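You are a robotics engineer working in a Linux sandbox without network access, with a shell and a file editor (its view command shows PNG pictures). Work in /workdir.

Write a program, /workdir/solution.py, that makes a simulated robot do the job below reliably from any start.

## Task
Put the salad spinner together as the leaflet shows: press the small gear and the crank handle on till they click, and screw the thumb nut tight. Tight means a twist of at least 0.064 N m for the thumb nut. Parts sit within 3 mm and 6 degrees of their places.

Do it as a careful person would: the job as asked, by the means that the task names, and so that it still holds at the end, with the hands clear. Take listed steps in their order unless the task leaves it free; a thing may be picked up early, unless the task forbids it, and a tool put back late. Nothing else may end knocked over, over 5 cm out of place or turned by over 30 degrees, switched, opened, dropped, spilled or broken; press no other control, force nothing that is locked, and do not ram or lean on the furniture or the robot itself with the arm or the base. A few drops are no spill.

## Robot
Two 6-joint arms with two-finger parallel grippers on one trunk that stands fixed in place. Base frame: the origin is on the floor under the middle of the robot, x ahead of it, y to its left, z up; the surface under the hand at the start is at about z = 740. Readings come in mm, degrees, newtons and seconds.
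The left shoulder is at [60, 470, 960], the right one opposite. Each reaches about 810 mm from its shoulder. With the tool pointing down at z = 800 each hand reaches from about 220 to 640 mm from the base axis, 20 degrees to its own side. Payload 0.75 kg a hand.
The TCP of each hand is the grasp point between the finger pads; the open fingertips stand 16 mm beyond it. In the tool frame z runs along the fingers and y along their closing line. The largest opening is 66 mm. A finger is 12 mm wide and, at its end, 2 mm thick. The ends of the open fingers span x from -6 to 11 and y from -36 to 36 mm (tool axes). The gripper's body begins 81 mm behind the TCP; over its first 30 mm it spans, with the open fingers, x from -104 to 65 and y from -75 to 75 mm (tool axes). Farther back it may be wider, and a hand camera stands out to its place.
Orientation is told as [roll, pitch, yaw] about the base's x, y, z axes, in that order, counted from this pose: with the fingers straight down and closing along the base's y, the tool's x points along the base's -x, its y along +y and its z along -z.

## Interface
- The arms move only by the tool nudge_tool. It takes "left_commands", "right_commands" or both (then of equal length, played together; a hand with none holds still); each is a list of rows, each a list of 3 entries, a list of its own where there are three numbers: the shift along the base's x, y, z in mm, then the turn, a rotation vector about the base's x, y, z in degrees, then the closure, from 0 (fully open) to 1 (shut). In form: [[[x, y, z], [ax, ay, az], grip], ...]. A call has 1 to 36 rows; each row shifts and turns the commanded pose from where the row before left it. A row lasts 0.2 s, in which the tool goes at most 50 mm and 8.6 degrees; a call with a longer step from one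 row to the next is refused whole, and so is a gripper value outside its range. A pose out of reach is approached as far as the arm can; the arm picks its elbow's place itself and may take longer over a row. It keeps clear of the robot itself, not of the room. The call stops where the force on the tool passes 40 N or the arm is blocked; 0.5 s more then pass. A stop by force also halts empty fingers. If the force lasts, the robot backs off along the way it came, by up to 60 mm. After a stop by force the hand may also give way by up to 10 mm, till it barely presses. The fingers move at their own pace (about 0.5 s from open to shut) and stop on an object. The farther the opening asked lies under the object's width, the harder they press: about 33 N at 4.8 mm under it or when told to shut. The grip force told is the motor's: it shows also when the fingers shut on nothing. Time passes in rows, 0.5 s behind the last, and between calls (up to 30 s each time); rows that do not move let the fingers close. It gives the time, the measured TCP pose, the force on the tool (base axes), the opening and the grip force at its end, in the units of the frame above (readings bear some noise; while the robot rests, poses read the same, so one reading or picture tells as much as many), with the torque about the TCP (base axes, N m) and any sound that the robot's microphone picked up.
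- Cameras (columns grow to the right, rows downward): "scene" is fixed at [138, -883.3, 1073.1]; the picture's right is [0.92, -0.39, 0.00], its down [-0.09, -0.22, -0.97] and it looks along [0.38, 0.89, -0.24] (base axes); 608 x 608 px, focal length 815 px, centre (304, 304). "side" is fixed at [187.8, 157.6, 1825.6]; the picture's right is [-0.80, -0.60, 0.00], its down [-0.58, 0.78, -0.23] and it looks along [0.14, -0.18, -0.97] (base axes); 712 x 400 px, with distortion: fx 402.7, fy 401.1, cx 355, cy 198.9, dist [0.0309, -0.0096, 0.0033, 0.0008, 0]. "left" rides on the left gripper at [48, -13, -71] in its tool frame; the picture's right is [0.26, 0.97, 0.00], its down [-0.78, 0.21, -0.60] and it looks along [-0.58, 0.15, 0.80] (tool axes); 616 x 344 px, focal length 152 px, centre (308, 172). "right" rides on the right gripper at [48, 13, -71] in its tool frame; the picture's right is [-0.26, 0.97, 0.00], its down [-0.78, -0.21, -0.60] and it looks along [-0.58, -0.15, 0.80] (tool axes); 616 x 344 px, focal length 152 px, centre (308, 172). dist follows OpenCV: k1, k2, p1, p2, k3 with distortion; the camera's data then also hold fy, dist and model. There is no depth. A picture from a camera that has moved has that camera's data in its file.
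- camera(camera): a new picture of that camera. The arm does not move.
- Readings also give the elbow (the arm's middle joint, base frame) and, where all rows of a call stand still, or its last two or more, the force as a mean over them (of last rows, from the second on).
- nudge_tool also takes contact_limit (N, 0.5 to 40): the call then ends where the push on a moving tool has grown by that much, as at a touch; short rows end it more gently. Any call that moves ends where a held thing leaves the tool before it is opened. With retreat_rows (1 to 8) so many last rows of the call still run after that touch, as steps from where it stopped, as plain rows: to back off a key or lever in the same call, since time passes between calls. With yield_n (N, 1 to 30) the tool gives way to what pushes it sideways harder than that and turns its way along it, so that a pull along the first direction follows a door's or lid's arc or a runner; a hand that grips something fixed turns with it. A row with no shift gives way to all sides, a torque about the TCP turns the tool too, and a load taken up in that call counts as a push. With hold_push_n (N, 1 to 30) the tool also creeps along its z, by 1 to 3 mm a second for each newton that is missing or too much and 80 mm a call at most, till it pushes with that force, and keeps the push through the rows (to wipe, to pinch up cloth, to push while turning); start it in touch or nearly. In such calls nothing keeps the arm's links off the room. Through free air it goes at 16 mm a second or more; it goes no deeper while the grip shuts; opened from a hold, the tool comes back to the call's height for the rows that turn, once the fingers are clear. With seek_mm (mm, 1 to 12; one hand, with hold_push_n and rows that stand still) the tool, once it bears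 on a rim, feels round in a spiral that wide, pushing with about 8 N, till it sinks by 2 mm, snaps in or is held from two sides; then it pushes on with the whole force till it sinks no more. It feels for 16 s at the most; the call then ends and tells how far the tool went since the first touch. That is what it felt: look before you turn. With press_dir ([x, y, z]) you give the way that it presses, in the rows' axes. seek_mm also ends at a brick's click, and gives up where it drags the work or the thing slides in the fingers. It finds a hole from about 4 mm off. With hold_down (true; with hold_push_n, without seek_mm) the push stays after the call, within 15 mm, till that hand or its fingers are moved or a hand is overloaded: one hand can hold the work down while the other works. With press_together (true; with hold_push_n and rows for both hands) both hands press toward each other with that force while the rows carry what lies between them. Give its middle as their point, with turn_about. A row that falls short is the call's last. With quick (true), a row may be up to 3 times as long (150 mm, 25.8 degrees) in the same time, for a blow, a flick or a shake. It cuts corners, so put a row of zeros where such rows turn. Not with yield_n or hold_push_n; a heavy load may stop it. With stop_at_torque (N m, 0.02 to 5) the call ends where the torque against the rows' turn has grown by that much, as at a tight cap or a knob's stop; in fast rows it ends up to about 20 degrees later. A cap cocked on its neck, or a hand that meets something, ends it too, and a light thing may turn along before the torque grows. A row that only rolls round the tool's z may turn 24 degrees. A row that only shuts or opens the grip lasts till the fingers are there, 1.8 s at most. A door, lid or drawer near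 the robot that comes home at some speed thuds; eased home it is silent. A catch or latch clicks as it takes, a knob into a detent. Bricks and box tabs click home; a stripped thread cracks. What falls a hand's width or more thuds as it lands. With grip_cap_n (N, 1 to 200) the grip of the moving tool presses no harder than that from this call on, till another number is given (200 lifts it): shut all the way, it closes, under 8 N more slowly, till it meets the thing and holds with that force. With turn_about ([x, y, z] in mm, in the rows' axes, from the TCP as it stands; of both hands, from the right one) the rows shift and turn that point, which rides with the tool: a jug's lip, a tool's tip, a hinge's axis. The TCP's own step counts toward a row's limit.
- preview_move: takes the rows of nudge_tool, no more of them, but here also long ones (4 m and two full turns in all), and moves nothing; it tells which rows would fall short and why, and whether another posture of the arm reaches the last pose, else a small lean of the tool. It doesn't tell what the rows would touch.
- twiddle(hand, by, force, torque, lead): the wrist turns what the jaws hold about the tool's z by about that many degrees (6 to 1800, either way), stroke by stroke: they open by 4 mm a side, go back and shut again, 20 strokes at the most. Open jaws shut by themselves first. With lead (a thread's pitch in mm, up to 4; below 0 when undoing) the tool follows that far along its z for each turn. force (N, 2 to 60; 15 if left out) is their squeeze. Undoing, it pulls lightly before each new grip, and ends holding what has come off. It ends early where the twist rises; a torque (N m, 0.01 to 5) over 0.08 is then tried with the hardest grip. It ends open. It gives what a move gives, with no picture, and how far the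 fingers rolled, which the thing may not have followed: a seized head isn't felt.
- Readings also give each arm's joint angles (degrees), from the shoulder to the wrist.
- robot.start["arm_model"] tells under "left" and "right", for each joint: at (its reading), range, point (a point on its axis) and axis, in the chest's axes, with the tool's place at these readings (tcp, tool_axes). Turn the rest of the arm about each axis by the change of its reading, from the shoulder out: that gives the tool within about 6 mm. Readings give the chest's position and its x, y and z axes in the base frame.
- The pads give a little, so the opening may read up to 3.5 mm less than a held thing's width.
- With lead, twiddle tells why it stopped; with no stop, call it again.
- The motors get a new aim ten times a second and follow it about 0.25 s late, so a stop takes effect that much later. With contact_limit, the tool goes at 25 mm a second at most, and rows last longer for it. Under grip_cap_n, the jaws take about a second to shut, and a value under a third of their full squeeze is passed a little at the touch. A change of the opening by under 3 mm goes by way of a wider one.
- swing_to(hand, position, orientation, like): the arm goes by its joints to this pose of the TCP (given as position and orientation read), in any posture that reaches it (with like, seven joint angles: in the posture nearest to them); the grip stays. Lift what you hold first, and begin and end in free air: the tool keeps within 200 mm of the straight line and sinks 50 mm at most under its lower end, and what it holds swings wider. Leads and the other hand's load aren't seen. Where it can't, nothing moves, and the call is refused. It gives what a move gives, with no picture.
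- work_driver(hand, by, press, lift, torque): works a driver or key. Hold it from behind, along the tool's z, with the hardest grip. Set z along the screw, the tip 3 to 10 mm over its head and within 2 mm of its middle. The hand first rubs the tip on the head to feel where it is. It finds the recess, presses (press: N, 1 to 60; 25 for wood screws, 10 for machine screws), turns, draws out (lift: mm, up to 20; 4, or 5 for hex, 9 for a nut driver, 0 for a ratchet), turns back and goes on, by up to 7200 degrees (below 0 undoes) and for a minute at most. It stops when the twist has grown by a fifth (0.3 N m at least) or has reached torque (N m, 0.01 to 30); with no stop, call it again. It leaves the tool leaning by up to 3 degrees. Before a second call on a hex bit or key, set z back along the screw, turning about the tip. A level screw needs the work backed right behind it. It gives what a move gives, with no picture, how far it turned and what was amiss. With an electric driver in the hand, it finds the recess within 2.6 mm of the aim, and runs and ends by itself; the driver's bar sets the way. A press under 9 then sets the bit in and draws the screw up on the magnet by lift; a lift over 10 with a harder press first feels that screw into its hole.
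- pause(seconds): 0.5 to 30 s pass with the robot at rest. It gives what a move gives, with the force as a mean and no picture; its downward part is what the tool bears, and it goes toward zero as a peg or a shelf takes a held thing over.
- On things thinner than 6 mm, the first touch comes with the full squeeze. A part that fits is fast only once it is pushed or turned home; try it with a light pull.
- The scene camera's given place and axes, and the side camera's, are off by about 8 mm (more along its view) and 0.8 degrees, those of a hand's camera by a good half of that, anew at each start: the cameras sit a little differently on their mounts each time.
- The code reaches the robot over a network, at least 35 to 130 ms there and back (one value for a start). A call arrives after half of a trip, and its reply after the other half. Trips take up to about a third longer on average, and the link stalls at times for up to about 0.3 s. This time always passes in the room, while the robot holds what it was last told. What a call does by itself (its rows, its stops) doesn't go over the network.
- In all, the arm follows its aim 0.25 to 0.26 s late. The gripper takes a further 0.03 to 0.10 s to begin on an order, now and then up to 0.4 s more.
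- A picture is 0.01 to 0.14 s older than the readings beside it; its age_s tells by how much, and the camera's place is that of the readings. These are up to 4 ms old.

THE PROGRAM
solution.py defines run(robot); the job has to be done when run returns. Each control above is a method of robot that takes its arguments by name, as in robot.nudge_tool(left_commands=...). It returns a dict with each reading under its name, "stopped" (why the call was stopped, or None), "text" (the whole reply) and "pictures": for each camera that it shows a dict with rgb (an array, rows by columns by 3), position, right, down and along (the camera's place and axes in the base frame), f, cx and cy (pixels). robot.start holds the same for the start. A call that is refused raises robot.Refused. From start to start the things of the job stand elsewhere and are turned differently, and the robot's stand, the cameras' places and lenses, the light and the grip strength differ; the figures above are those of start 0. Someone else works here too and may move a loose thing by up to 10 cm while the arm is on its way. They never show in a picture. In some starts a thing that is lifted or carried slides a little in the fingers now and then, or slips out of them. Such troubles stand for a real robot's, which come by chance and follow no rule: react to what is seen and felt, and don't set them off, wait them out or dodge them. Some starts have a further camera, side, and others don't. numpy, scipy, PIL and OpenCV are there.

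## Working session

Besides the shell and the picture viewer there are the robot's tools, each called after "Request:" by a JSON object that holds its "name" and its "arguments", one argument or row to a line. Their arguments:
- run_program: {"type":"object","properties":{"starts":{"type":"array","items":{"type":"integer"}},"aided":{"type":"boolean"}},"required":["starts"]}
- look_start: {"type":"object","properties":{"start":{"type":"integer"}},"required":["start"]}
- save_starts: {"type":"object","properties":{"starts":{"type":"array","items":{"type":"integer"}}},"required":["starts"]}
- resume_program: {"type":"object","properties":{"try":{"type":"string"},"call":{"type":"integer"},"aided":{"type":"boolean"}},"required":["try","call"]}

Start 0 reads:
clock: 0.0
left_position: [340.8, 90.7, 1020.1]
left_orientation: [0.7, 0.5, -0.3]
left_ft_force: [-0.3, -0.3, -0.7]
left_torque: [0.03, 0.03, 0.01]
left_gripper_width: 65.9
left_grasp_force: 0.1
left_joint angles: [53.5, 23.7, 0.0, 64.6, 0.0, 92.6, 53.2]
left_elbow: [161.9, 328.1, 1209.9]
right_position: [320.1, -149.3, 1022.4]
right_orientation: [-0.5, 0.5, 0.3]
right_ft_force: [-0.5, -0.6, 0.3]
right_torque: [0.0, -0.01, 0.03]
right_gripper_width: 66.1
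right_grasp_force: 0.0
right_joint angles: [50.9, 11.1, 0.0, 82.9, 0.1, 86.8, 50.6]
right_elbow: [131.7, -378.7, 1244.8]
chest position: [-0.0, -0.0, 960.1]
chest axes: [[1.0, 0.0, 0.0], [0.0, 1.0, 0.0], [0.0, 0.0, 1.0]]
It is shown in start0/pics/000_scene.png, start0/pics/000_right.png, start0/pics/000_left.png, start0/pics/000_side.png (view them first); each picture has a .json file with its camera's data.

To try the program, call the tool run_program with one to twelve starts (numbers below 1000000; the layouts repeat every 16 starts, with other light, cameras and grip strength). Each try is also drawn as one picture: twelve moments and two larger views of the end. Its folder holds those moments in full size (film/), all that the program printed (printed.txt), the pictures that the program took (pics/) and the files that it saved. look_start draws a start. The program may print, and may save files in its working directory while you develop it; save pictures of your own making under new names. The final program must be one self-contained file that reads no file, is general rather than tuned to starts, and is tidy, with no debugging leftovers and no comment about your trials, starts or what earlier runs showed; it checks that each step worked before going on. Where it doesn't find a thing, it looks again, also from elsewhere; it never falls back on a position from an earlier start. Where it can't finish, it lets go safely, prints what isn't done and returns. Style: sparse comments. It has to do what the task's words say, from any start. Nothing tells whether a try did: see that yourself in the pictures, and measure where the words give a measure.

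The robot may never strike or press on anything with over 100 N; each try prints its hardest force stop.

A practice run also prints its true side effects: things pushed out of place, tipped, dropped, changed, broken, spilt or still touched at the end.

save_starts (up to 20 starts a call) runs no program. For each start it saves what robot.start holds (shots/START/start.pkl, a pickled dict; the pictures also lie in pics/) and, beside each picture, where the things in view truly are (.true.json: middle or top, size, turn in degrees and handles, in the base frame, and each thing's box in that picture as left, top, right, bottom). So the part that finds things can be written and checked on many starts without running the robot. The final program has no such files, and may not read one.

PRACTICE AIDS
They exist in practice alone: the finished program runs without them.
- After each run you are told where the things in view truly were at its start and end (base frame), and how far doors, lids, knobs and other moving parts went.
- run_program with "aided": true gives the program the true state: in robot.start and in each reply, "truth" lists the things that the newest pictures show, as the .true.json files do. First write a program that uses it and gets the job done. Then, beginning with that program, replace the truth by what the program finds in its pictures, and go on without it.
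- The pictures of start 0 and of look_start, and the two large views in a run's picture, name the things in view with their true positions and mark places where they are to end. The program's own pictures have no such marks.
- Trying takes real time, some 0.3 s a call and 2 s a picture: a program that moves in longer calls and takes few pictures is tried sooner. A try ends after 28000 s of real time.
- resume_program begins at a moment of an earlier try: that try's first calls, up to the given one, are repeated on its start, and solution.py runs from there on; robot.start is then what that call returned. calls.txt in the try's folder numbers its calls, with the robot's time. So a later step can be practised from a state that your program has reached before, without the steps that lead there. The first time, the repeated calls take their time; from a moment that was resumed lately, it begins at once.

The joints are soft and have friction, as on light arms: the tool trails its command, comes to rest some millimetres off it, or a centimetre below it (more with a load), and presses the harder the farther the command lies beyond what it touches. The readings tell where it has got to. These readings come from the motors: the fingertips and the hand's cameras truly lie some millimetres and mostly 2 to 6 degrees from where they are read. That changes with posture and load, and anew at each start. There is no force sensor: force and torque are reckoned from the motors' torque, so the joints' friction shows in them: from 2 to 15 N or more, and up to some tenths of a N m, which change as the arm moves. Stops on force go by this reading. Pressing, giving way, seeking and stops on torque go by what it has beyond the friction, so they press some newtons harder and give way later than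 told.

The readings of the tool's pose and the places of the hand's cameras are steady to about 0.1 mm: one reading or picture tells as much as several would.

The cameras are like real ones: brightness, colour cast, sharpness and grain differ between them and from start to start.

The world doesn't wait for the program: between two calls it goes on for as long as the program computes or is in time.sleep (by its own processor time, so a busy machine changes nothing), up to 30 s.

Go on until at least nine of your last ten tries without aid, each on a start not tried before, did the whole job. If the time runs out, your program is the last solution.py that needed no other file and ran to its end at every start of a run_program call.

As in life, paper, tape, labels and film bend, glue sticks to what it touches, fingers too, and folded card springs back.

```bash
cd /workdir; ls -laR . | head -100; nproc; free -g; python3 -c "import cv2, scipy, numpy, sys; print(cv2.__version__, scipy.__version__, numpy.__version__, sys.version)"
```

```text
.:
total 16
drwxr-xr-x  4 agent agent 4096 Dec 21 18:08 .
drwxr-xr-x 22 root  root  4096 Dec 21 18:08 ..
drwxr-xr-x  2 agent agent 4096 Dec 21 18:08 pics
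drwxr-xr-x  3 agent agent 4096 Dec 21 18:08 start0

./pics:
total 8
drwxr-xr-x 2 agent agent 4096 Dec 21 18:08 .
drwxr-xr-x 4 agent agent 4096 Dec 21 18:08 ..

./start0:
total 12
drwxr-xr-x 3 agent agent 4096 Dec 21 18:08 .
drwxr-xr-x 4 agent agent 4096 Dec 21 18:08 ..
drwxr-xr-x 2 agent agent 4096 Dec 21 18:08 pics

./start0/pics:
total 1416
drwxr-xr-x 2 agent agent   4096 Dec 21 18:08 .
drwxr-xr-x 3 agent agent   4096 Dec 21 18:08 ..
-rw-r--r-- 1 agent agent    195 Jan  1  1970 000_left.json
-rw-r--r-- 1 agent agent 260043 Jan  1  1970 000_left.png
-rw-r--r-- 1 agent agent    198 Jan  1  1970 000_right.json
-rw-r--r-- 1 agent agent 297509 Jan  1  1970 000_right.png
-rw-r--r-- 1 agent agent    197 Jan  1  1970 000_scene.json
-rw-r--r-- 1 agent agent 454827 Jan  1  1970 000_scene.png
-rw-r--r-- 1 agent agent    273 Jan  1  1970 000_side.json
-rw-r--r-- 1 agent agent 402603 Jan  1  1970 000_side.png
2
               total        used        free      shared  buff/cache   available
Mem:               3           0           3           0           0           3
Swap:              0           0           0
4.12.0 1.16.1 2.3.5 3.13.15 (main, Aug  5 2026, 12:25:43) [GCC 15.3.0]
```

View /workdir/start0/pics/000_scene.png

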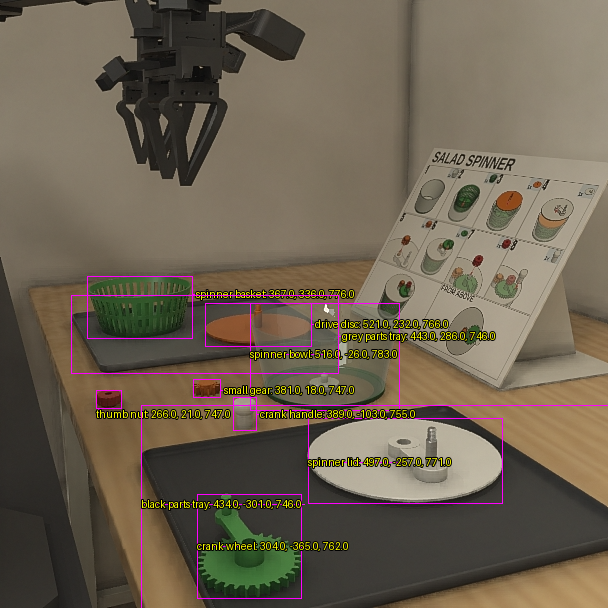

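View /workdir/start0/pics/000_right.png

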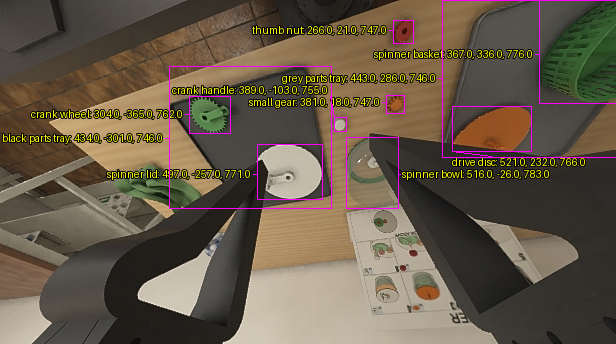

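View /workdir/start0/pics/000_left.png

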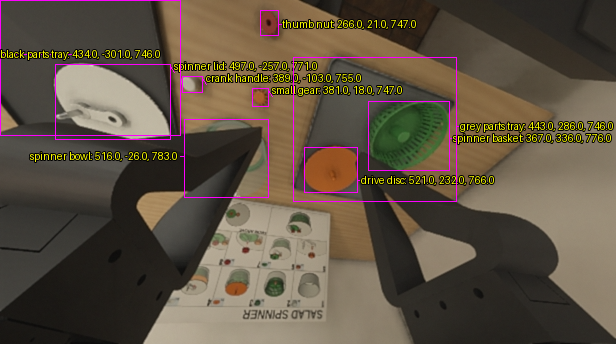

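View /workdir/start0/pics/000_side.png

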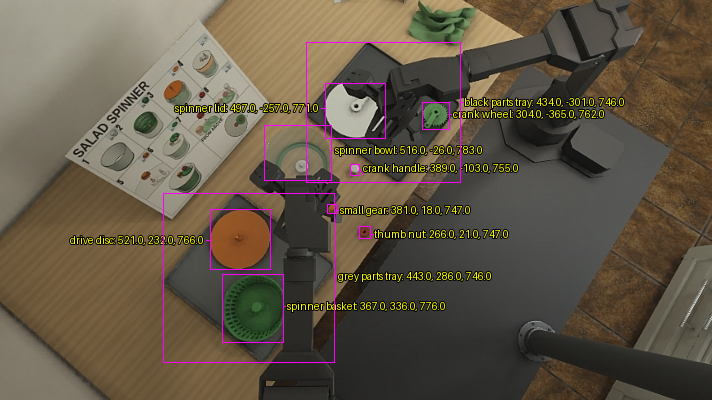

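Request:
{"name": "save_starts", "arguments": {
  "starts": [0,1,2,3,4,5,6,7,8,9,10,11,12,13,14,15]
}}

```text
shots/0: start.pkl, pics/000_scene.true.json, pics/000_right.true.json, pics/000_left.true.json, pics/000_side.true.json
shots/1: start.pkl, pics/000_scene.true.json, pics/000_right.true.json, pics/000_left.true.json, pics/000_side.true.json
shots/2: start.pkl, pics/000_scene.true.json, pics/000_right.true.json, pics/000_left.true.json, pics/000_side.true.json
shots/3: start.pkl, pics/000_scene.true.json, pics/000_right.true.json, pics/000_left.true.json, pics/000_side.true.json
shots/4: start.pkl, pics/000_scene.true.json, pics/000_right.true.json, pics/000_left.true.json, pics/000_side.true.json
shots/5: start.pkl, pics/000_scene.true.json, pics/000_right.true.json, pics/000_left.true.json, pics/000_side.true.json
shots/6: start.pkl, pics/000_scene.true.json, pics/000_right.true.json, pics/000_left.true.json, pics/000_side.true.json
shots/7: start.pkl, pics/000_scene.true.json, pics/000_right.true.json, pics/000_left.true.json, pics/000_side.true.json
shots/8: start.pkl, pics/000_scene.true.json, pics/000_right.true.json, pics/000_left.true.json, pics/000_side.true.json
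shots/9: start.pkl, pics/000_scene.true.json, pics/000_right.true.json, pics/000_left.true.json, pics/000_side.true.json
shots/10: start.pkl, pics/000_scene.true.json, pics/000_right.true.json, pics/000_left.true.json, pics/000_side.true.json
shots/11: start.pkl, pics/000_scene.true.json, pics/000_right.true.json, pics/000_left.true.json, pics/000_side.true.json
shots/12: start.pkl, pics/000_scene.true.json, pics/000_right.true.json, pics/000_left.true.json, pics/000_side.true.json
shots/13: start.pkl, pics/000_scene.true.json, pics/000_right.true.json, pics/000_left.true.json, pics/000_side.true.json
shots/14: start.pkl, pics/000_scene.true.json, pics/000_right.true.json, pics/000_left.true.json, pics/000_side.true.json
shots/15: start.pkl, pics/000_scene.true.json, pics/000_right.true.json, pics/000_left.true.json, pics/000_side.true.json
```

```bash
cd /workdir; cat start0/pics/*.json; ls -R shots | head -40; pip list 2>/dev/null
```

```text
{"position": [292.6, 77.3, 1091.4], "right": [-0.2519, 0.9677, 0.0138], "down": [0.7823, 0.1951, 0.5915], "along": [0.5698, 0.1598, -0.8061], "f": 152.0, "cx": 308.0, "cy": 172.0, "age_s": 0.046}{"position": [272.4, -136.6, 1093.4], "right": [0.2504, 0.968, -0.0116], "down": [0.7819, -0.1952, 0.5921], "along": [0.5709, -0.1574, -0.8058], "f": 152.0, "cx": 308.0, "cy": 172.0, "age_s": 0.024}{"position": [138.0, -883.3, 1073.1], "right": [0.9213, -0.3888, 0.0], "down": [-0.0924, -0.2189, -0.9714], "along": [0.3776, 0.8949, -0.2376], "f": 815.4, "cx": 304.0, "cy": 304.0, "age_s": 0.054}{"position": [187.8, 157.6, 1825.6], "right": [-0.8011, -0.5985, 0.0], "down": [-0.583, 0.7803, -0.2266], "along": [0.1356, -0.1815, -0.974], "f": 402.7, "cx": 355.0, "cy": 198.9, "fy": 401.1, "dist": [0.0309, -0.0096, 0.0033, 0.0008, 0], "model": "radial",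 "age_s": 0.033}shots:
0
1
10
11
12
13
14
15
2
3
4
5
6
7
8
9

shots/0:
pics
start.pkl

shots/0/pics:
000_left.json
000_left.png
000_left.true.json
000_right.json
000_right.png
000_right.true.json
000_scene.json
000_scene.png
000_scene.true.json
000_side.json
000_side.png
000_side.true.json

shots/1:
pics
start.pkl
```

```bash
cd /workdir; cat shots/0/pics/000_side.true.json; echo; python3 -c "
import pickle
d=pickle.load(open('shots/0/start.pkl','rb'))
for k,v in d.items():
    if k=='pictures':
        for c,p in v.items(): print(c,{a:(b if a!='rgb' else b.shape) for a,b in p.items()})
    else: print(k,repr(v))
"; which gcc g++ cc; python3 -c "import torch" ; python3 -c "import matplotlib"; python3 -c "import sklearn"; python3 -c "import mujoco"
```

```text
{"time_s": 0.0, "things": [{"name": "spinner bowl", "centre": [516.0, -26.0, 783.0], "size": [176.0, 176.0, 86.0], "yaw": 6.0, "tilt": 0, "foot_top_z": [740.0, 826.0], "box": [264, 125, 331, 180]}, {"name": "spinner basket", "centre": [367.0, 336.0, 776.0], "size": [156.0, 156.0, 64.0], "yaw": -89.0, "tilt": 0, "foot_top_z": [744.0, 808.0], "box": [222, 274, 283, 342]}, {"name": "drive disc", "centre": [521.0, 232.0, 766.0], "size": [158.0, 158.0, 44.0], "yaw": -89.0, "tilt": 0, "foot_top_z": [744.0, 788.0], "box": [210, 209, 270, 269]}, {"name": "spinner lid", "centre": [497.0, -257.0, 771.0], "size": [182.0, 182.0, 54.0], "yaw": -91.0, "tilt": 0, "foot_top_z": [744.0, 798.0], "box": [325, 83, 385, 138]}, {"name": "crank wheel", "centre": [304.0, -365.0, 762.0], "size": [95.0, 75.0, 37.0], "yaw": 93.0, "tilt": 0, "foot_top_z": [744.0, 781.0], "box": [422, 102, 449, 129]}, {"name": "small gear", "centre": [381.0, 18.0, 747.0], "size": [33.0, 33.0, 14.0], "yaw": -8.0, "tilt": 0, "foot_top_z": [740.0, 754.0], "box":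 [327, 204, 336, 213]}, {"name": "thumb nut", "centre": [266.0, 21.0, 747.0], "size": [28.0, 28.0, 14.0], "yaw": -18.0, "tilt": 0, "foot_top_z": [740.0, 754.0], "box": [359, 226, 370, 238]}, {"name": "crank handle", "centre": [389.0, -103.0, 755.0], "size": [24.0, 24.0, 30.0], "yaw": -173.0, "tilt": 0, "foot_top_z": [740.0, 770.0], "box": [350, 164, 359, 175]}, {"name": "black parts tray", "centre": [434.0, -301.0, 746.0], "size": [300.0, 340.0, 12.0], "yaw": -91.0, "tilt": 0, "foot_top_z": [740.0, 752.0], "box": [306, 42, 460, 182]}, {"name": "grey parts tray", "centre": [443.0, 286.0, 746.0], "size": [300.0, 340.0, 12.0], "yaw": -89.0, "tilt": 0, "foot_top_z": [740.0, 752.0], "box": [163, 193, 334, 362]}]}
stopped None
text 'clock: 0.0\nleft_position: [340.8, 90.7, 1020.1]\nleft_orientation: [0.7, 0.5, -0.3]\nleft_ft_force: [-0.3, -0.3, -0.7]\nleft_torque: [0.03, 0.03, 0.01]\nleft_gripper_width: 65.9\nleft_grasp_force: 0.1\nleft_joint angles: [53.5, 23.7, 0.0, 64.6, 0.0, 92.6, 53.2]\nleft_elbow: [161.9, 328.1, 1209.9]\nright_position: [320.1, -149.3, 1022.4]\nright_orientation: [-0.5, 0.5, 0.3]\nright_ft_force: [-0.5, -0.6, 0.3]\nright_torque: [0.0, -0.01, 0.03]\nright_gripper_width: 66.1\nright_grasp_force: 0.0\nright_joint angles: [50.9, 11.1, 0.0, 82.9, 0.1, 86.8, 50.6]\nright_elbow: [131.7, -378.7, 1244.8]\nchest position: [-0.0, -0.0, 960.1]\nchest axes: [[1.0, 0.0, 0.0], [0.0, 1.0, 0.0], [0.0, 0.0, 1.0]]'
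clock 0.0
left_position [340.8, 90.7, 1020.1]
left_orientation [0.7, 0.5, -0.3]
left_ft_force [-0.3, -0.3, -0.7]
left_torque [0.03, 0.03, 0.01]
left_gripper_width 65.9
left_grasp_force 0.1
left_joint angles [53.5, 23.7, 0.0, 64.6, 0.0, 92.6, 53.2]
left_elbow [161.9, 328.1, 1209.9]
right_position [320.1, -149.3, 1022.4]
right_orientation [-0.5, 0.5, 0.3]
right_ft_force [-0.5, -0.6, 0.3]
right_torque [0.0, -0.01, 0.03]
right_gripper_width 66.1
right_grasp_force 0.0
right_joint angles [50.9, 11.1, 0.0, 82.9, 0.1, 86.8, 50.6]
right_elbow [131.7, -378.7, 1244.8]
chest position [-0.0, -0.0, 960.1]
chest axes [[1.0, 0.0, 0.0], [0.0, 1.0, 0.0], [0.0, 0.0, 1.0]]
scene {'position': array([ 138. , -883.3, 1073.1]), 'right': array([ 0.9213, -0.3888,  0.    ]), 'down': array([-0.0924, -0.2189, -0.9714]), 'along': array([ 0.3776,  0.8949, -0.2376]), 'f': 815.4, 'cx': 304.0, 'cy': 304.0, 'age_s': 0.054, 'rgb': (608, 608, 3)}
right {'position': array([ 272.4, -136.6, 1093.4]), 'right': array([ 0.2504,  0.968 , -0.0116]), 'down': array([ 0.7819, -0.1952,  0.5921]), 'along': array([ 0.5709, -0.1574, -0.8058]), 'f': 152.0, 'cx': 308.0, 'cy': 172.0, 'age_s': 0.024, 'rgb': (344, 616, 3)}
left {'position': array([ 292.6,   77.3, 1091.4]), 'right': array([-0.2519,  0.9677,  0.0138]), 'down': array([0.7823, 0.1951, 0.5915]), 'along': array([ 0.5698,  0.1598, -0.8061]), 'f': 152.0, 'cx': 308.0, 'cy': 172.0, 'age_s': 0.046, 'rgb': (344, 616, 3)}
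side {'position': array([ 187.8,  157.6, 1825.6]), 'right': array([-0.8011, -0.5985,  0.    ]), 'down': array([-0.583 ,  0.7803, -0.2266]), 'along': array([ 0.1356, -0.1815, -0.974 ]), 'f': 402.7, 'cx': 355.0, 'cy': 198.9, 'fy': 401.1, 'dist': array([ 0.0309, -0.0096,  0.0033,  0.0008,  0.    ]), 'model': 'radial', 'age_s': 0.033, 'rgb': (400, 712, 3)}
arm_model {'left': {'at': [53.5, 23.66, 0.0, 64.63, 0.03, 92.61, 53.19], 'range': [[-175.0, 175.0], [-104.0, 70.0], [0.0, 0.0], [2.0, 178.0], [-175.0, 175.0], [-105.0, 126.0], [-175.0, 175.0]], 'point': [[60.0, 470.0, -48.0], [60.0, 470.0, 0.0], [60.0, 470.0, 0.0], [164.1, 329.4, 250.9], [283.0, 168.7, 256.8], [342.5, 88.3, 259.8], [341.4, 89.6, 155.0]], 'axis': [[0.0, 0.0, -1.0], [0.8038, 0.5949, 0.0], [0.0, 0.0, 0.0], [0.8038, 0.5949, 0.0], [-0.5946, 0.8035, -0.0297], [0.8038, 0.5949, -0.0005], [0.0098, -0.0125, 0.9999]], 'slides': [False, False, False, False, False, False, False], 'tcp': [340.6, 90.8, 60.1], 'tool_axes': [[-0.9999, 0.0046, 0.0091], [0.0047, 0.9999, 0.0124], [-0.009, 0.0125, -0.9999]]}, 'right': {'at': [50.95, 11.06, 0.0, 82.91, 0.06, 86.75, 50.61], 'range': [[-175.0, 175.0], [-104.0, 70.0], [0.0, 0.0], [2.0, 178.0], [-175.0, 175.0], [-105.0, 126.0], [-175.0, 175.0]], 'point': [[60.0, -470.0, -48.0], [60.0, -470.0, 0.0], [60.0, -470.0, 0.0], [133.1, -379.9, 283.0], [258.8, -225.0, 269.2], [321.6, -147.5, 262.2], [320.7, -148.5, 157.5]], 'axis': [[0.0, 0.0, 1.0], [-0.7766, 0.63, 0.0], [0.0, 0.0, 0.0], [-0.7766, 0.63, 0.0], [0.6285, 0.7747, -0.0692], [-0.7765, 0.6301, 0.0011], [-0.0087, -0.0091, -0.9999]], 'slides': [False, False, False, False, False, False, False], 'tcp': [320.0, -149.3, 62.5], 'tool_axes': [[-1.0, -0.005, 0.008], [-0.0051, 0.9999, -0.009], [-0.008, -0.0091, -0.9999]]}}which: no gcc in (/usr/local/sbin:/usr/local/bin:/usr/sbin:/usr/bin:/sbin:/bin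)
which: no g++ in (/usr/local/sbin:/usr/local/bin:/usr/sbin:/usr/bin:/sbin:/bin)
which: no cc in (/usr/local/sbin:/usr/local/bin:/usr/sbin:/usr/bin:/sbin:/bin)
Traceback (most recent call last):
  File "<string>", line 1, in <module>
    import torch
ModuleNotFoundError: No module named 'torch'
Traceback (most recent call last):
  File "<string>", line 1, in <module>
    import matplotlib
ModuleNotFoundError: No module named 'matplotlib'
Traceback (most recent call last):
  File "<string>", line 1, in <module>
    import sklearn
ModuleNotFoundError: No module named 'sklearn'
```

```bash
cd /workdir; mkdir -p v; python3 -c "
import pickle,cv2,numpy as np
ims=[]
for s in range(16):
    d=pickle.load(open(f'shots/{s}/start.pkl','rb'))
    print(s,{c:(p['rgb'].shape,p['position'],p['f']) for c,p in d['pictures'].items()}, d['left_position'], d['right_position'])
    ims.append(d['pictures']['scene']['rgb'][...,::-1])
for k in range(4):
    a=ims[4*k:4*k+4]
    cv2.imwrite(f'v/sc{k}.png',np.vstack([np.hstack(a[:2]),np.hstack(a[2:])]))
"
```

```text
0 {'scene': ((608, 608, 3), array([ 138. , -883.3, 1073.1]), 815.4), 'right': ((344, 616, 3), array([ 272.4, -136.6, 1093.4]), 152.0), 'left': ((344, 616, 3), array([ 292.6,   77.3, 1091.4]), 152.0), 'side': ((400, 712, 3), array([ 187.8,  157.6, 1825.6]), 402.7)} [340.8, 90.7, 1020.1] [320.1, -149.3, 1022.4]
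1 {'scene': ((608, 608, 3), array([ 223.5, -822.4, 1271.2]), 599.4), 'right': ((344, 616, 3), array([ 218.5,  -99.2, 1140.1]), 152.0), 'left': ((344, 616, 3), array([ 321.9,  180.8, 1085.4]), 152.0), 'side': ((400, 712, 3), array([ 265.4,  -39. , 1841.9]), 371.5)} [368.8, 194.5, 1013.8] [265.8, -113.0, 1069.3]
2 {'scene': ((608, 608, 3), array([   99.7, -1055.7,  1408.1]), 828.4), 'right': ((344, 616, 3), array([ 277.9, -123.5, 1088.1]), 152.0), 'left': ((344, 616, 3), array([ 329. ,  166.6, 1079.6]), 152.0), 'side': ((400, 712, 3), array([ 289.7,   48.3, 1831.3]), 396.1)} [376.8, 179.6, 1007.8] [325.5, -136.4, 1017.4]
3 {'scene': ((608, 608, 3), array([ 904.6, -695.5, 1106.6]), 483.9), 'right': ((344, 616, 3), array([ 304.6, -212.6, 1146.8]), 152.0), 'left': ((344, 616, 3), array([ 214.8,  107.1, 1152.6]), 152.0), 'side': ((400, 712, 3), array([ 289.5,  139.5, 1845.4]), 447.1)} [262.4, 121.4, 1081.0] [351.5, -225.9, 1076.0]
4 {'scene': ((608, 608, 3), array([  246.9, -1314.1,  1135.1]), 835.2), 'right': ((344, 616, 3), array([ 337.5, -348.6, 1090.4]), 152.0), 'left': ((344, 616, 3), array([ 302.6,   27.7, 1046.3]), 152.0), 'side': ((400, 712, 3), array([ 225.4,   36.1, 1841.8]), 426.9)} [349.5, 41.4, 975.0] [384.9, -361.7, 1019.6]
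5 {'scene': ((608, 608, 3), array([ 266.1, -850.7, 1168.4]), 570.4), 'right': ((344, 616, 3), array([ 268.3, -145. , 1108.6]), 152.0), 'left': ((344, 616, 3), array([ 297.2,   61.1, 1045.7]), 152.0), 'side': ((400, 712, 3), array([  -8.4,  187.4, 2076.2]), 531.4)} [344.3, 75.4, 974.1] [315.5, -158.5, 1037.6]
6 {'scene': ((608, 608, 3), array([ 382.8, -948.3, 1101.2]), 648.8), 'right': ((344, 616, 3), array([ 308.3, -205.6, 1097. ]), 152.0), 'left': ((344, 616, 3), array([ 300.7,   42.7, 1087.3]), 152.0), 'side': ((400, 712, 3), array([ 348.8, -241.5, 1852. ]), 337.3)} [347.9, 56.3, 1015.7] [355.5, -219.3, 1026.3]
7 {'scene': ((608, 608, 3), array([ 311.4, -706.7, 1151.1]), 562.4), 'right': ((344, 616, 3), array([ 286.6,  -98.1, 1083.8]), 152.0), 'left': ((344, 616, 3), array([ 293.4,  228.5, 1157.6]), 152.0), 'side': ((400, 712, 3), array([ 326.4,  371.4, 1807.1]), 379.3)} [341.5, 242.2, 1086.1] [333.5, -111.2, 1013.1]
8 {'scene': ((608, 608, 3), array([ 108.2, -814.6, 1203.1]), 664.5), 'right': ((344, 616, 3), array([ 276.7, -250.2, 1176.6]), 152.0), 'left': ((344, 616, 3), array([ 297.9,   60.2, 1093.3]), 152.0), 'side': ((400, 712, 3), array([  68.4,   83.2, 1760.5]), 531.4)} [344.5, 73.8, 1021.6] [324.2, -264.1, 1105.9]
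9 {'scene': ((608, 608, 3), array([ 650.7, -869.1, 1106.5]), 540.9), 'right': ((344, 616, 3), array([ 211.8, -112.7, 1167.1]), 152.0), 'left': ((344, 616, 3), array([ 225. ,   85.7, 1140.7]), 152.0), 'side': ((400, 712, 3), array([ 192.1,  -18.6, 1865. ]), 405.6)} [271.8, 99.1, 1069.1] [259.6, -126.4, 1096.5]
10 {'scene': ((608, 608, 3), array([  215.6, -1150.3,  1362.1]), 835.2), 'right': ((344, 616, 3), array([ 281.8, -108.9, 1110.7]), 152.0), 'left': ((344, 616, 3), array([ 281.6,  110.9, 1078.3]), 152.0), 'side': ((400, 712, 3), array([  50.5,  -89.4, 2168.3]), 531.4)} [329.8, 124.4, 1006.5] [330.9, -122.0, 1041.6]
11 {'scene': ((608, 608, 3), array([ 178.9, -977.6, 1090.3]), 654.2), 'right': ((344, 616, 3), array([ 293.3, -314.7, 1088.9]), 152.0), 'left': ((344, 616, 3), array([ 301.8,   33.2, 1046.5]), 152.0), 'side': ((400, 712, 3), array([  99.3, -224.7, 1797.2]), 405.1)} [348.5, 47.1, 974.4] [340.9, -328.1, 1018.2]
12 {'scene': ((608, 608, 3), array([ 208.8, -918.6, 1191.9]), 596.2), 'right': ((344, 616, 3), array([ 347.5, -335.9, 1072.6]), 152.0), 'left': ((344, 616, 3), array([ 301.4,   34.9, 1076.9]), 152.0), 'side': ((400, 712, 3), array([ -87.9,   52.5, 2153.9]), 531.4)} [348.8, 48.8, 1005.5] [394.6, -349.3, 1001.7]
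13 {'scene': ((608, 608, 3), array([  88.9, -723.6, 1090.7]), 792.0), 'right': ((344, 616, 3), array([ 281. , -112.3, 1078.7]), 152.0), 'left': ((344, 616, 3), array([ 270.6,  141.2, 1140.9]), 152.0), 'side': ((400, 712, 3), array([  99.8,  404.2, 2122.2]), 494.4)} [318.2, 154.0, 1069.4] [329.1, -125.3, 1008.0]
14 {'scene': ((608, 608, 3), array([ 372.9, -919.3, 1105.4]), 502.5), 'right': ((344, 616, 3), array([ 308.3, -205.6, 1075. ]), 152.0), 'left': ((344, 616, 3), array([ 291.2,   81.9, 1048.1]), 152.0), 'side': ((400, 712, 3), array([ 246.9, -280.8, 1805.9]), 323.1)} [339.0, 95.1, 976.4] [355.5, -218.4, 1004.1]
15 {'scene': ((608, 608, 3), array([ 134.1, -817.6, 1208.8]), 727.1), 'right': ((344, 616, 3), array([ 343.2, -130.5, 1047.1]), 152.0), 'left': ((344, 616, 3), array([ 276.9,  127.6, 1122.4]), 152.0), 'side': ((400, 712, 3), array([ 201.9,  -28. , 1837.3]), 396.9)} [323.6, 141.2, 1051.0] [390.5, -144.2, 976.2]
```

View /workdir/v/sc0.png

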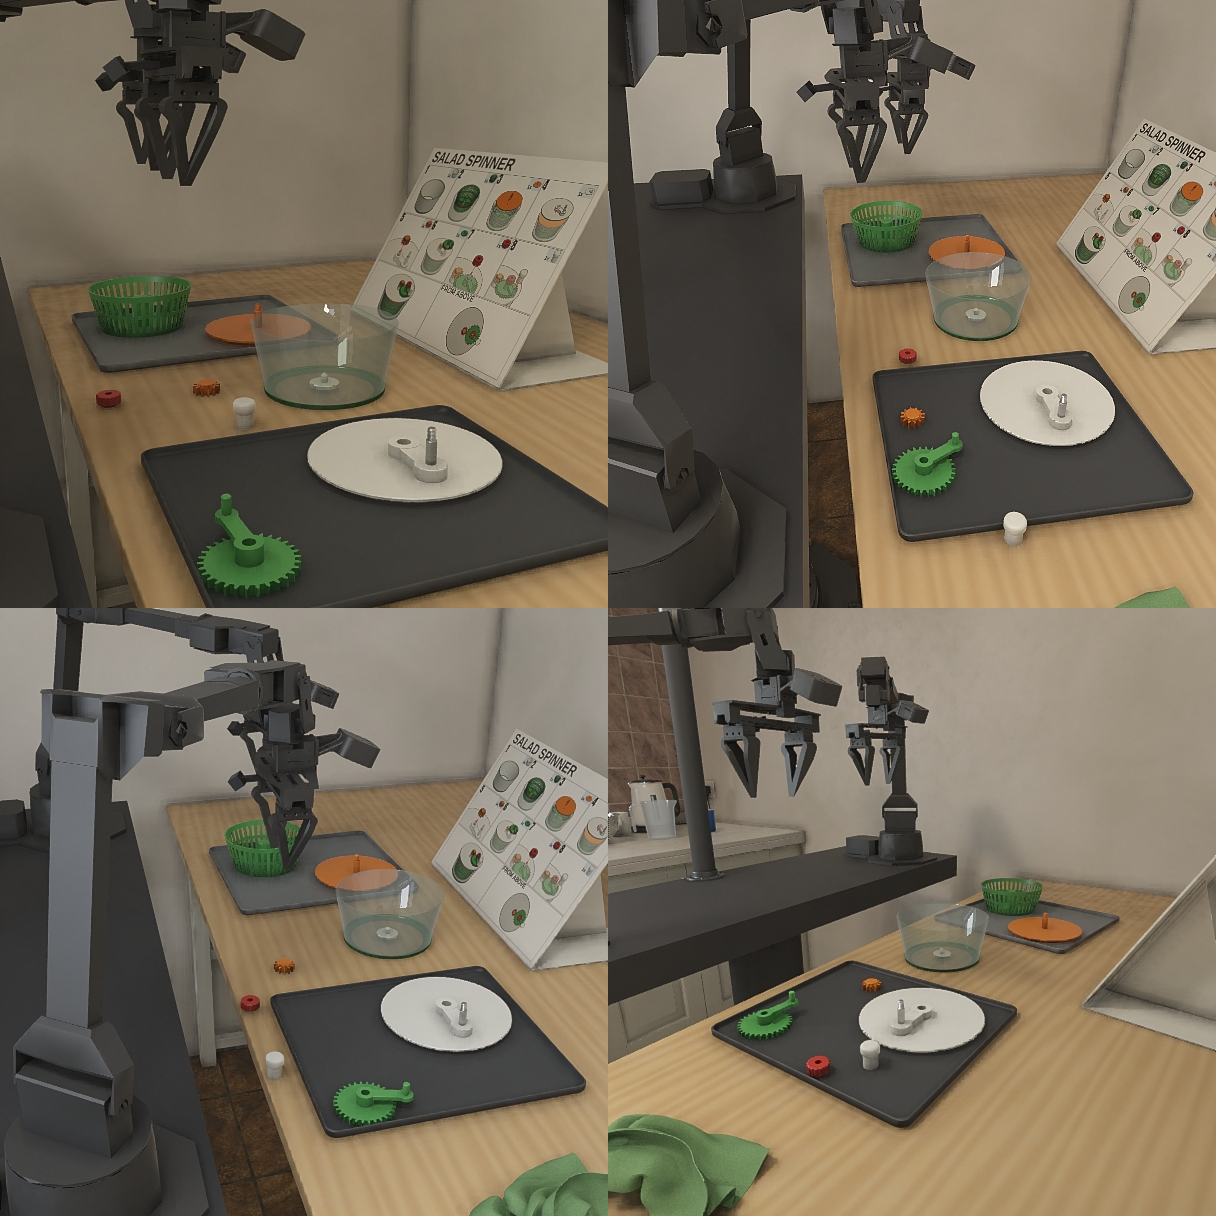

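View /workdir/v/sc1.png

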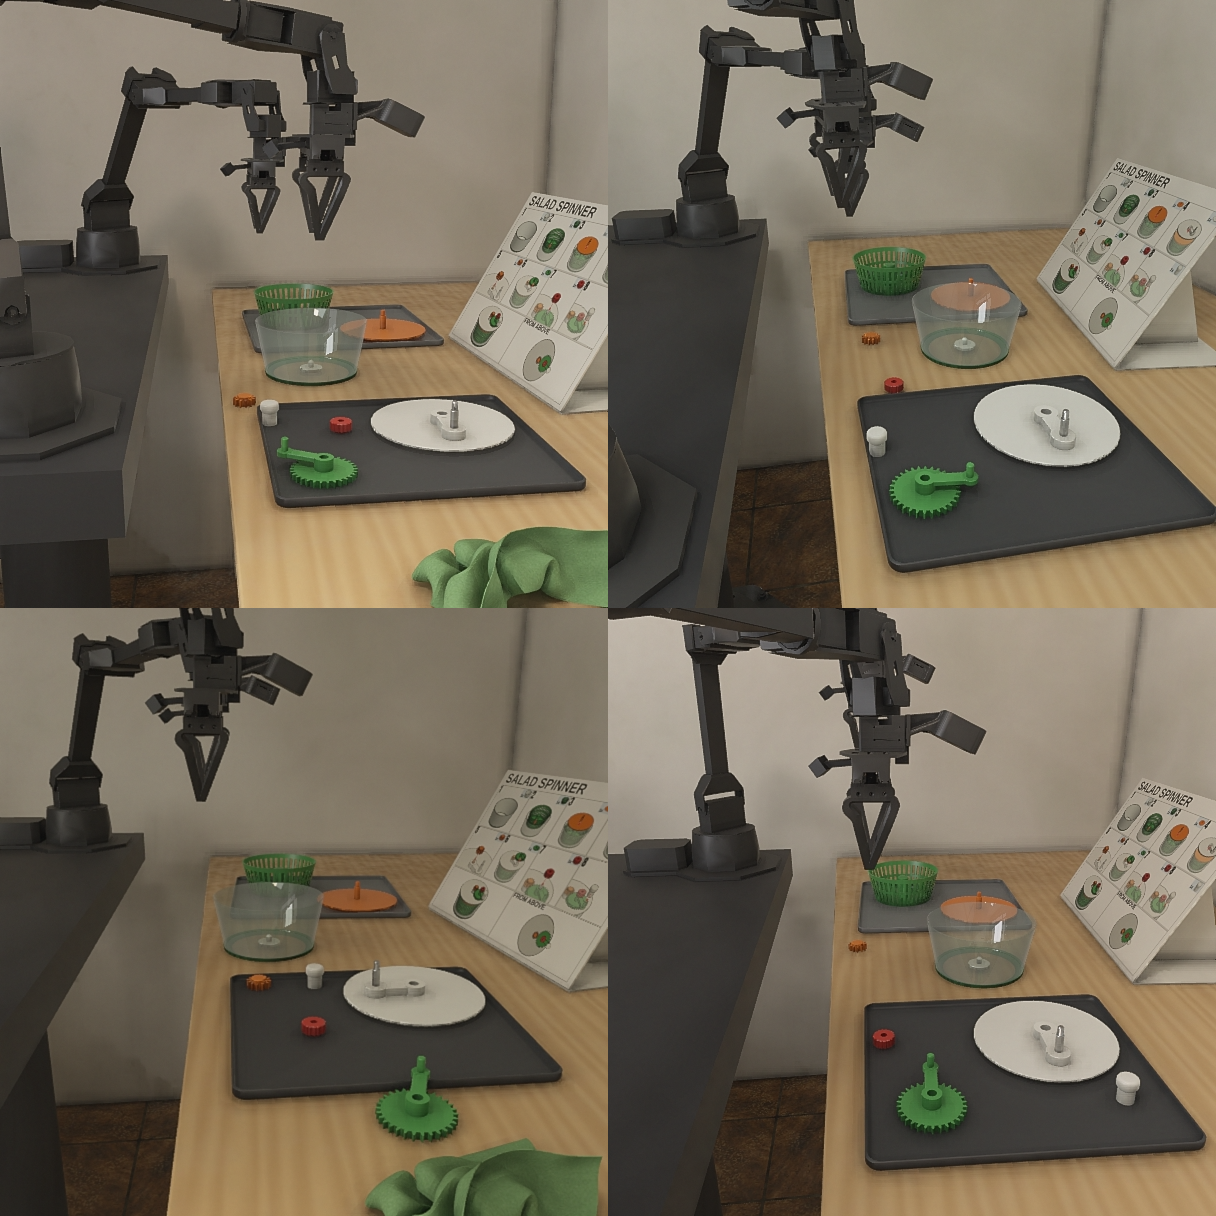

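View /workdir/v/sc2.png

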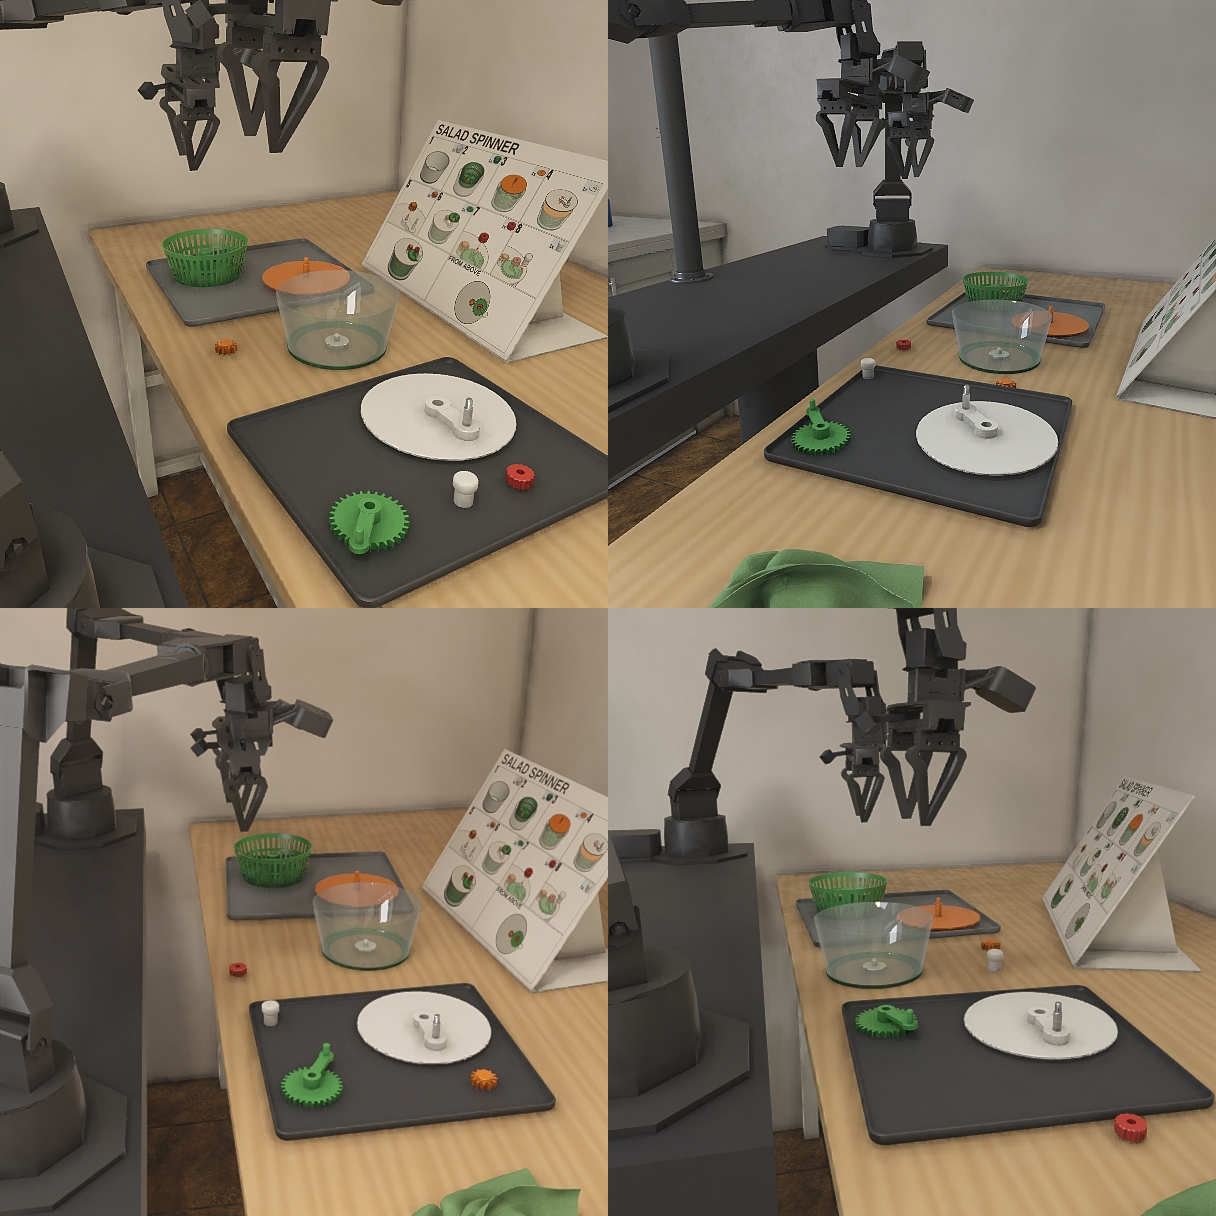

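View /workdir/v/sc3.png

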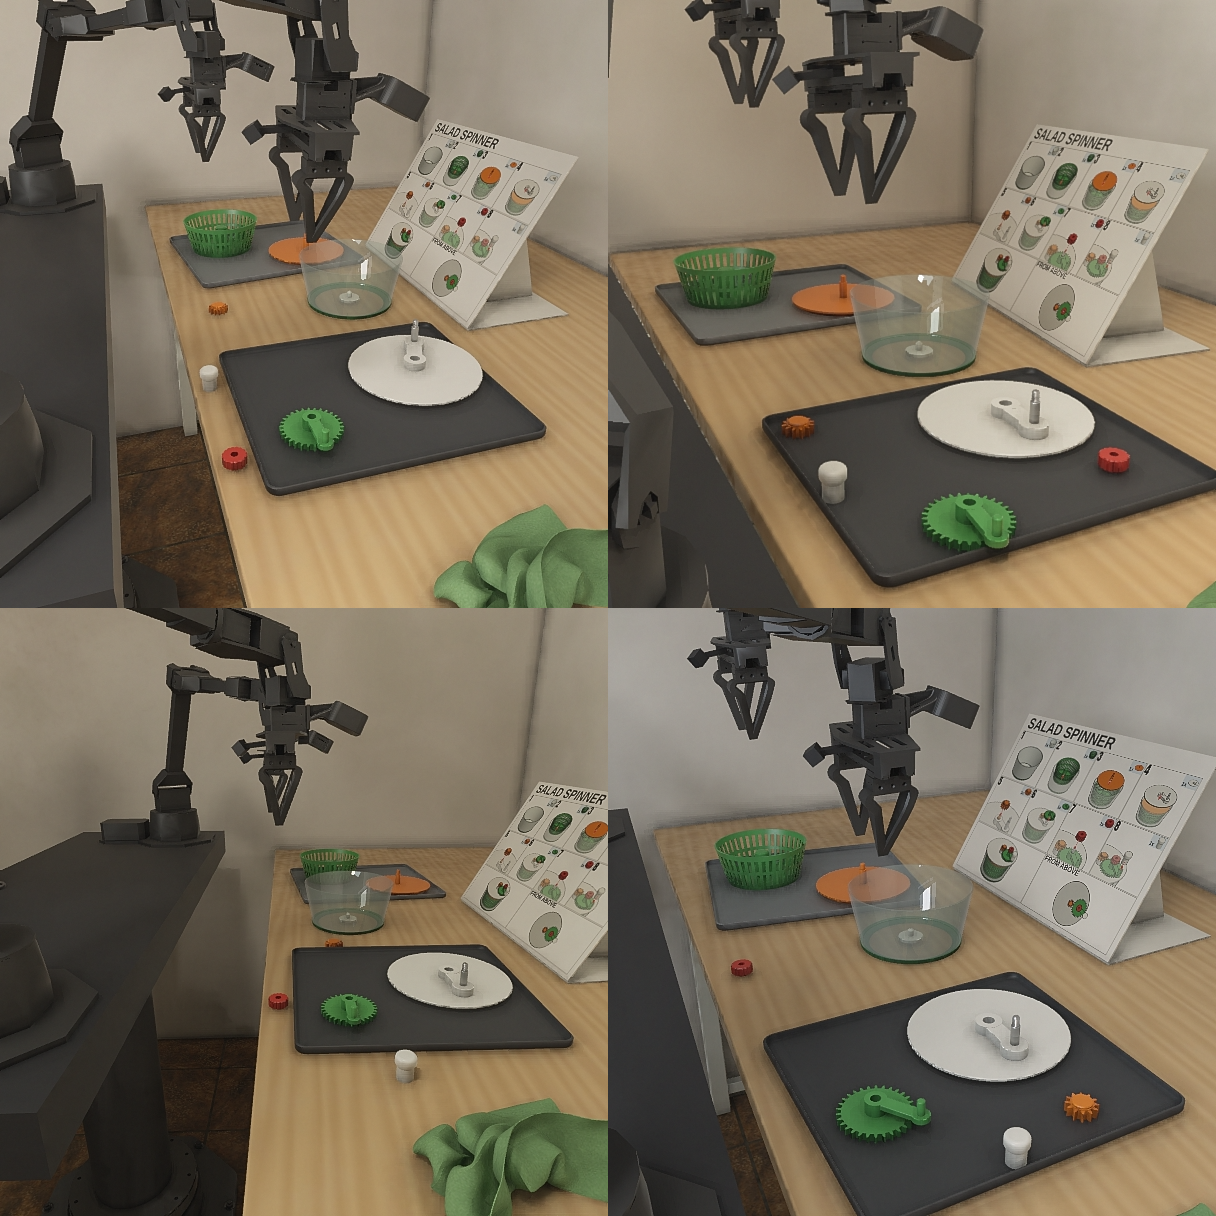

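```bash
cd /workdir; python3 -c "
import json,glob
for s in range(16):
    T={}
    for f in glob.glob(f'shots/{s}/pics/*.true.json'):
        for t in json.load(open(f))['things']: T[t['name']]=t
    print('--',s)
    for n,t in sorted(T.items()): print('  ',n,t['centre'],t['size'],t['yaw'],t['tilt'],t['foot_top_z'], {k:v for k,v in t.items() if k not in ('name','centre','size','yaw','tilt','foot_top_z','box')})
"
```

```text
-- 0
   black parts tray [434.0, -301.0, 746.0] [300.0, 340.0, 12.0] -91.0 0 [740.0, 752.0] {}
   crank handle [389.0, -103.0, 755.0] [24.0, 24.0, 30.0] -173.0 0 [740.0, 770.0] {}
   crank wheel [304.0, -365.0, 762.0] [95.0, 75.0, 37.0] 93.0 0 [744.0, 781.0] {}
   drive disc [521.0, 232.0, 766.0] [158.0, 158.0, 44.0] -89.0 0 [744.0, 788.0] {}
   grey parts tray [443.0, 286.0, 746.0] [300.0, 340.0, 12.0] -89.0 0 [740.0, 752.0] {}
   small gear [381.0, 18.0, 747.0] [33.0, 33.0, 14.0] -8.0 0 [740.0, 754.0] {}
   spinner basket [367.0, 336.0, 776.0] [156.0, 156.0, 64.0] -89.0 0 [744.0, 808.0] {}
   spinner bowl [516.0, -26.0, 783.0] [176.0, 176.0, 86.0] 6.0 0 [740.0, 826.0] {}
   spinner lid [497.0, -257.0, 771.0] [182.0, 182.0, 54.0] -91.0 0 [744.0, 798.0] {}
   thumb nut [266.0, 21.0, 747.0] [28.0, 28.0, 14.0] -18.0 0 [740.0, 754.0] {}
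-- 1
   black parts tray [440.0, -255.0, 746.0] [300.0, 340.0, 12.0] -90.0 0 [740.0, 752.0] {}
   crank handle [391.0, -416.0, 755.0] [24.0, 24.0, 30.0] -20.0 0 [740.0, 770.0] {}
   crank wheel [320.0, -308.0, 762.0] [95.0, 75.0, 37.0] 27.0 0 [744.0, 781.0] {}
   drive disc [508.0, 280.0, 766.0] [158.0, 158.0, 44.0] -89.0 0 [744.0, 788.0] {}
   grey parts tray [429.0, 334.0, 746.0] [300.0, 340.0, 12.0] -89.0 0 [740.0, 752.0] {}
   small gear [314.0, -216.0, 751.0] [33.0, 33.0, 14.0] -148.0 0 [744.0, 757.0] {}
   spinner basket [353.0, 382.0, 776.0] [156.0, 156.0, 64.0] -89.0 0 [744.0, 808.0] {}
   spinner bowl [465.0, 35.0, 783.0] [176.0, 176.0, 86.0] -90.0 0 [740.0, 826.0] {}
   spinner lid [502.0, -210.0, 771.0] [182.0, 182.0, 54.0] -90.0 0 [744.0, 798.0] {}
   thumb nut [330.0, -71.0, 747.0] [28.0, 28.0, 14.0] -135.0 0 [740.0, 754.0] {}
-- 2
   black parts tray [490.0, -205.0, 746.0] [300.0, 340.0, 12.0] -90.0 0 [740.0, 752.0] {}
   crank handle [290.0, -222.0, 755.0] [24.0, 24.0, 30.0] -103.0 0 [740.0, 770.0] {}
   crank wheel [388.0, -316.0, 762.0] [95.0, 75.0, 37.0] -17.0 0 [744.0, 781.0] {}
   drive disc [580.0, 321.0, 766.0] [158.0, 158.0, 44.0] -88.0 0 [744.0, 788.0] {}
   grey parts tray [500.0, 373.0, 746.0] [300.0, 340.0, 12.0] -88.0 0 [740.0, 752.0] {}
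   small gear [365.0, 28.0, 747.0] [33.0, 33.0, 14.0] -134.0 0 [740.0, 754.0] {}
   spinner basket [423.0, 420.0, 776.0] [156.0, 156.0, 64.0] -88.0 0 [744.0, 808.0] {}
   spinner bowl [555.0, 84.0, 783.0] [176.0, 176.0, 86.0] -99.0 0 [740.0, 826.0] {}
   spinner lid [552.0, -160.0, 771.0] [182.0, 182.0, 54.0] -90.0 0 [744.0, 798.0] {}
   thumb nut [291.0, -65.0, 747.0] [28.0, 28.0, 14.0] 2.0 0 [740.0, 754.0] {}
-- 3
   black parts tray [490.0, -205.0, 746.0] [300.0, 340.0, 12.0] -90.0 0 [740.0, 752.0] {}
   crank handle [560.0, -287.0, 759.0] [24.0, 24.0, 30.0] 79.0 0 [744.0, 774.0] {}
   crank wheel [377.0, -290.0, 762.0] [95.0, 75.0, 37.0] 84.0 0 [744.0, 781.0] {}
   drive disc [562.0, 318.0, 766.0] [158.0, 158.0, 44.0] -98.0 0 [744.0, 788.0] {}
   small gear [423.0, -117.0, 751.0] [33.0, 33.0, 14.0] 126.0 0 [744.0, 757.0] {}
   spinner basket [426.0, 444.0, 776.0] [156.0, 156.0, 64.0] -98.0 0 [744.0, 808.0] {}
   spinner bowl [445.0, 73.0, 783.0] [176.0, 176.0, 86.0] -105.0 0 [740.0, 826.0] {}
   spinner lid [552.0, -160.0, 771.0] [182.0, 182.0, 54.0] -90.0 0 [744.0, 798.0] {}
   thumb nut [516.0, -333.0, 751.0] [28.0, 28.0, 14.0] -117.0 0 [744.0, 758.0] {}
-- 4
   black parts tray [490.0, -355.0, 746.0] [300.0, 340.0, 12.0] -90.0 0 [740.0, 752.0] {}
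   crank handle [334.0, -263.0, 759.0] [24.0, 24.0, 30.0] -91.0 0 [744.0, 774.0] {}
   crank wheel [372.0, -429.0, 762.0] [95.0, 75.0, 37.0] 149.0 0 [744.0, 781.0] {}
   drive disc [584.0, 187.0, 766.0] [158.0, 158.0, 44.0] -89.0 0 [744.0, 788.0] {}Traceback (most recent call last):
  File "<string>", line 8, in <module>
    for n,t in sorted(T.items()): print('  ',n,t['centre'],t['size'],t['yaw'],t['tilt'],t['foot_top_z'], {k:v for k,v in t.items() if k not in ('name','centre','size','yaw','tilt','foot_top_z','box')})
                                                           ~^^^^^^^^
KeyError: 'size'
```

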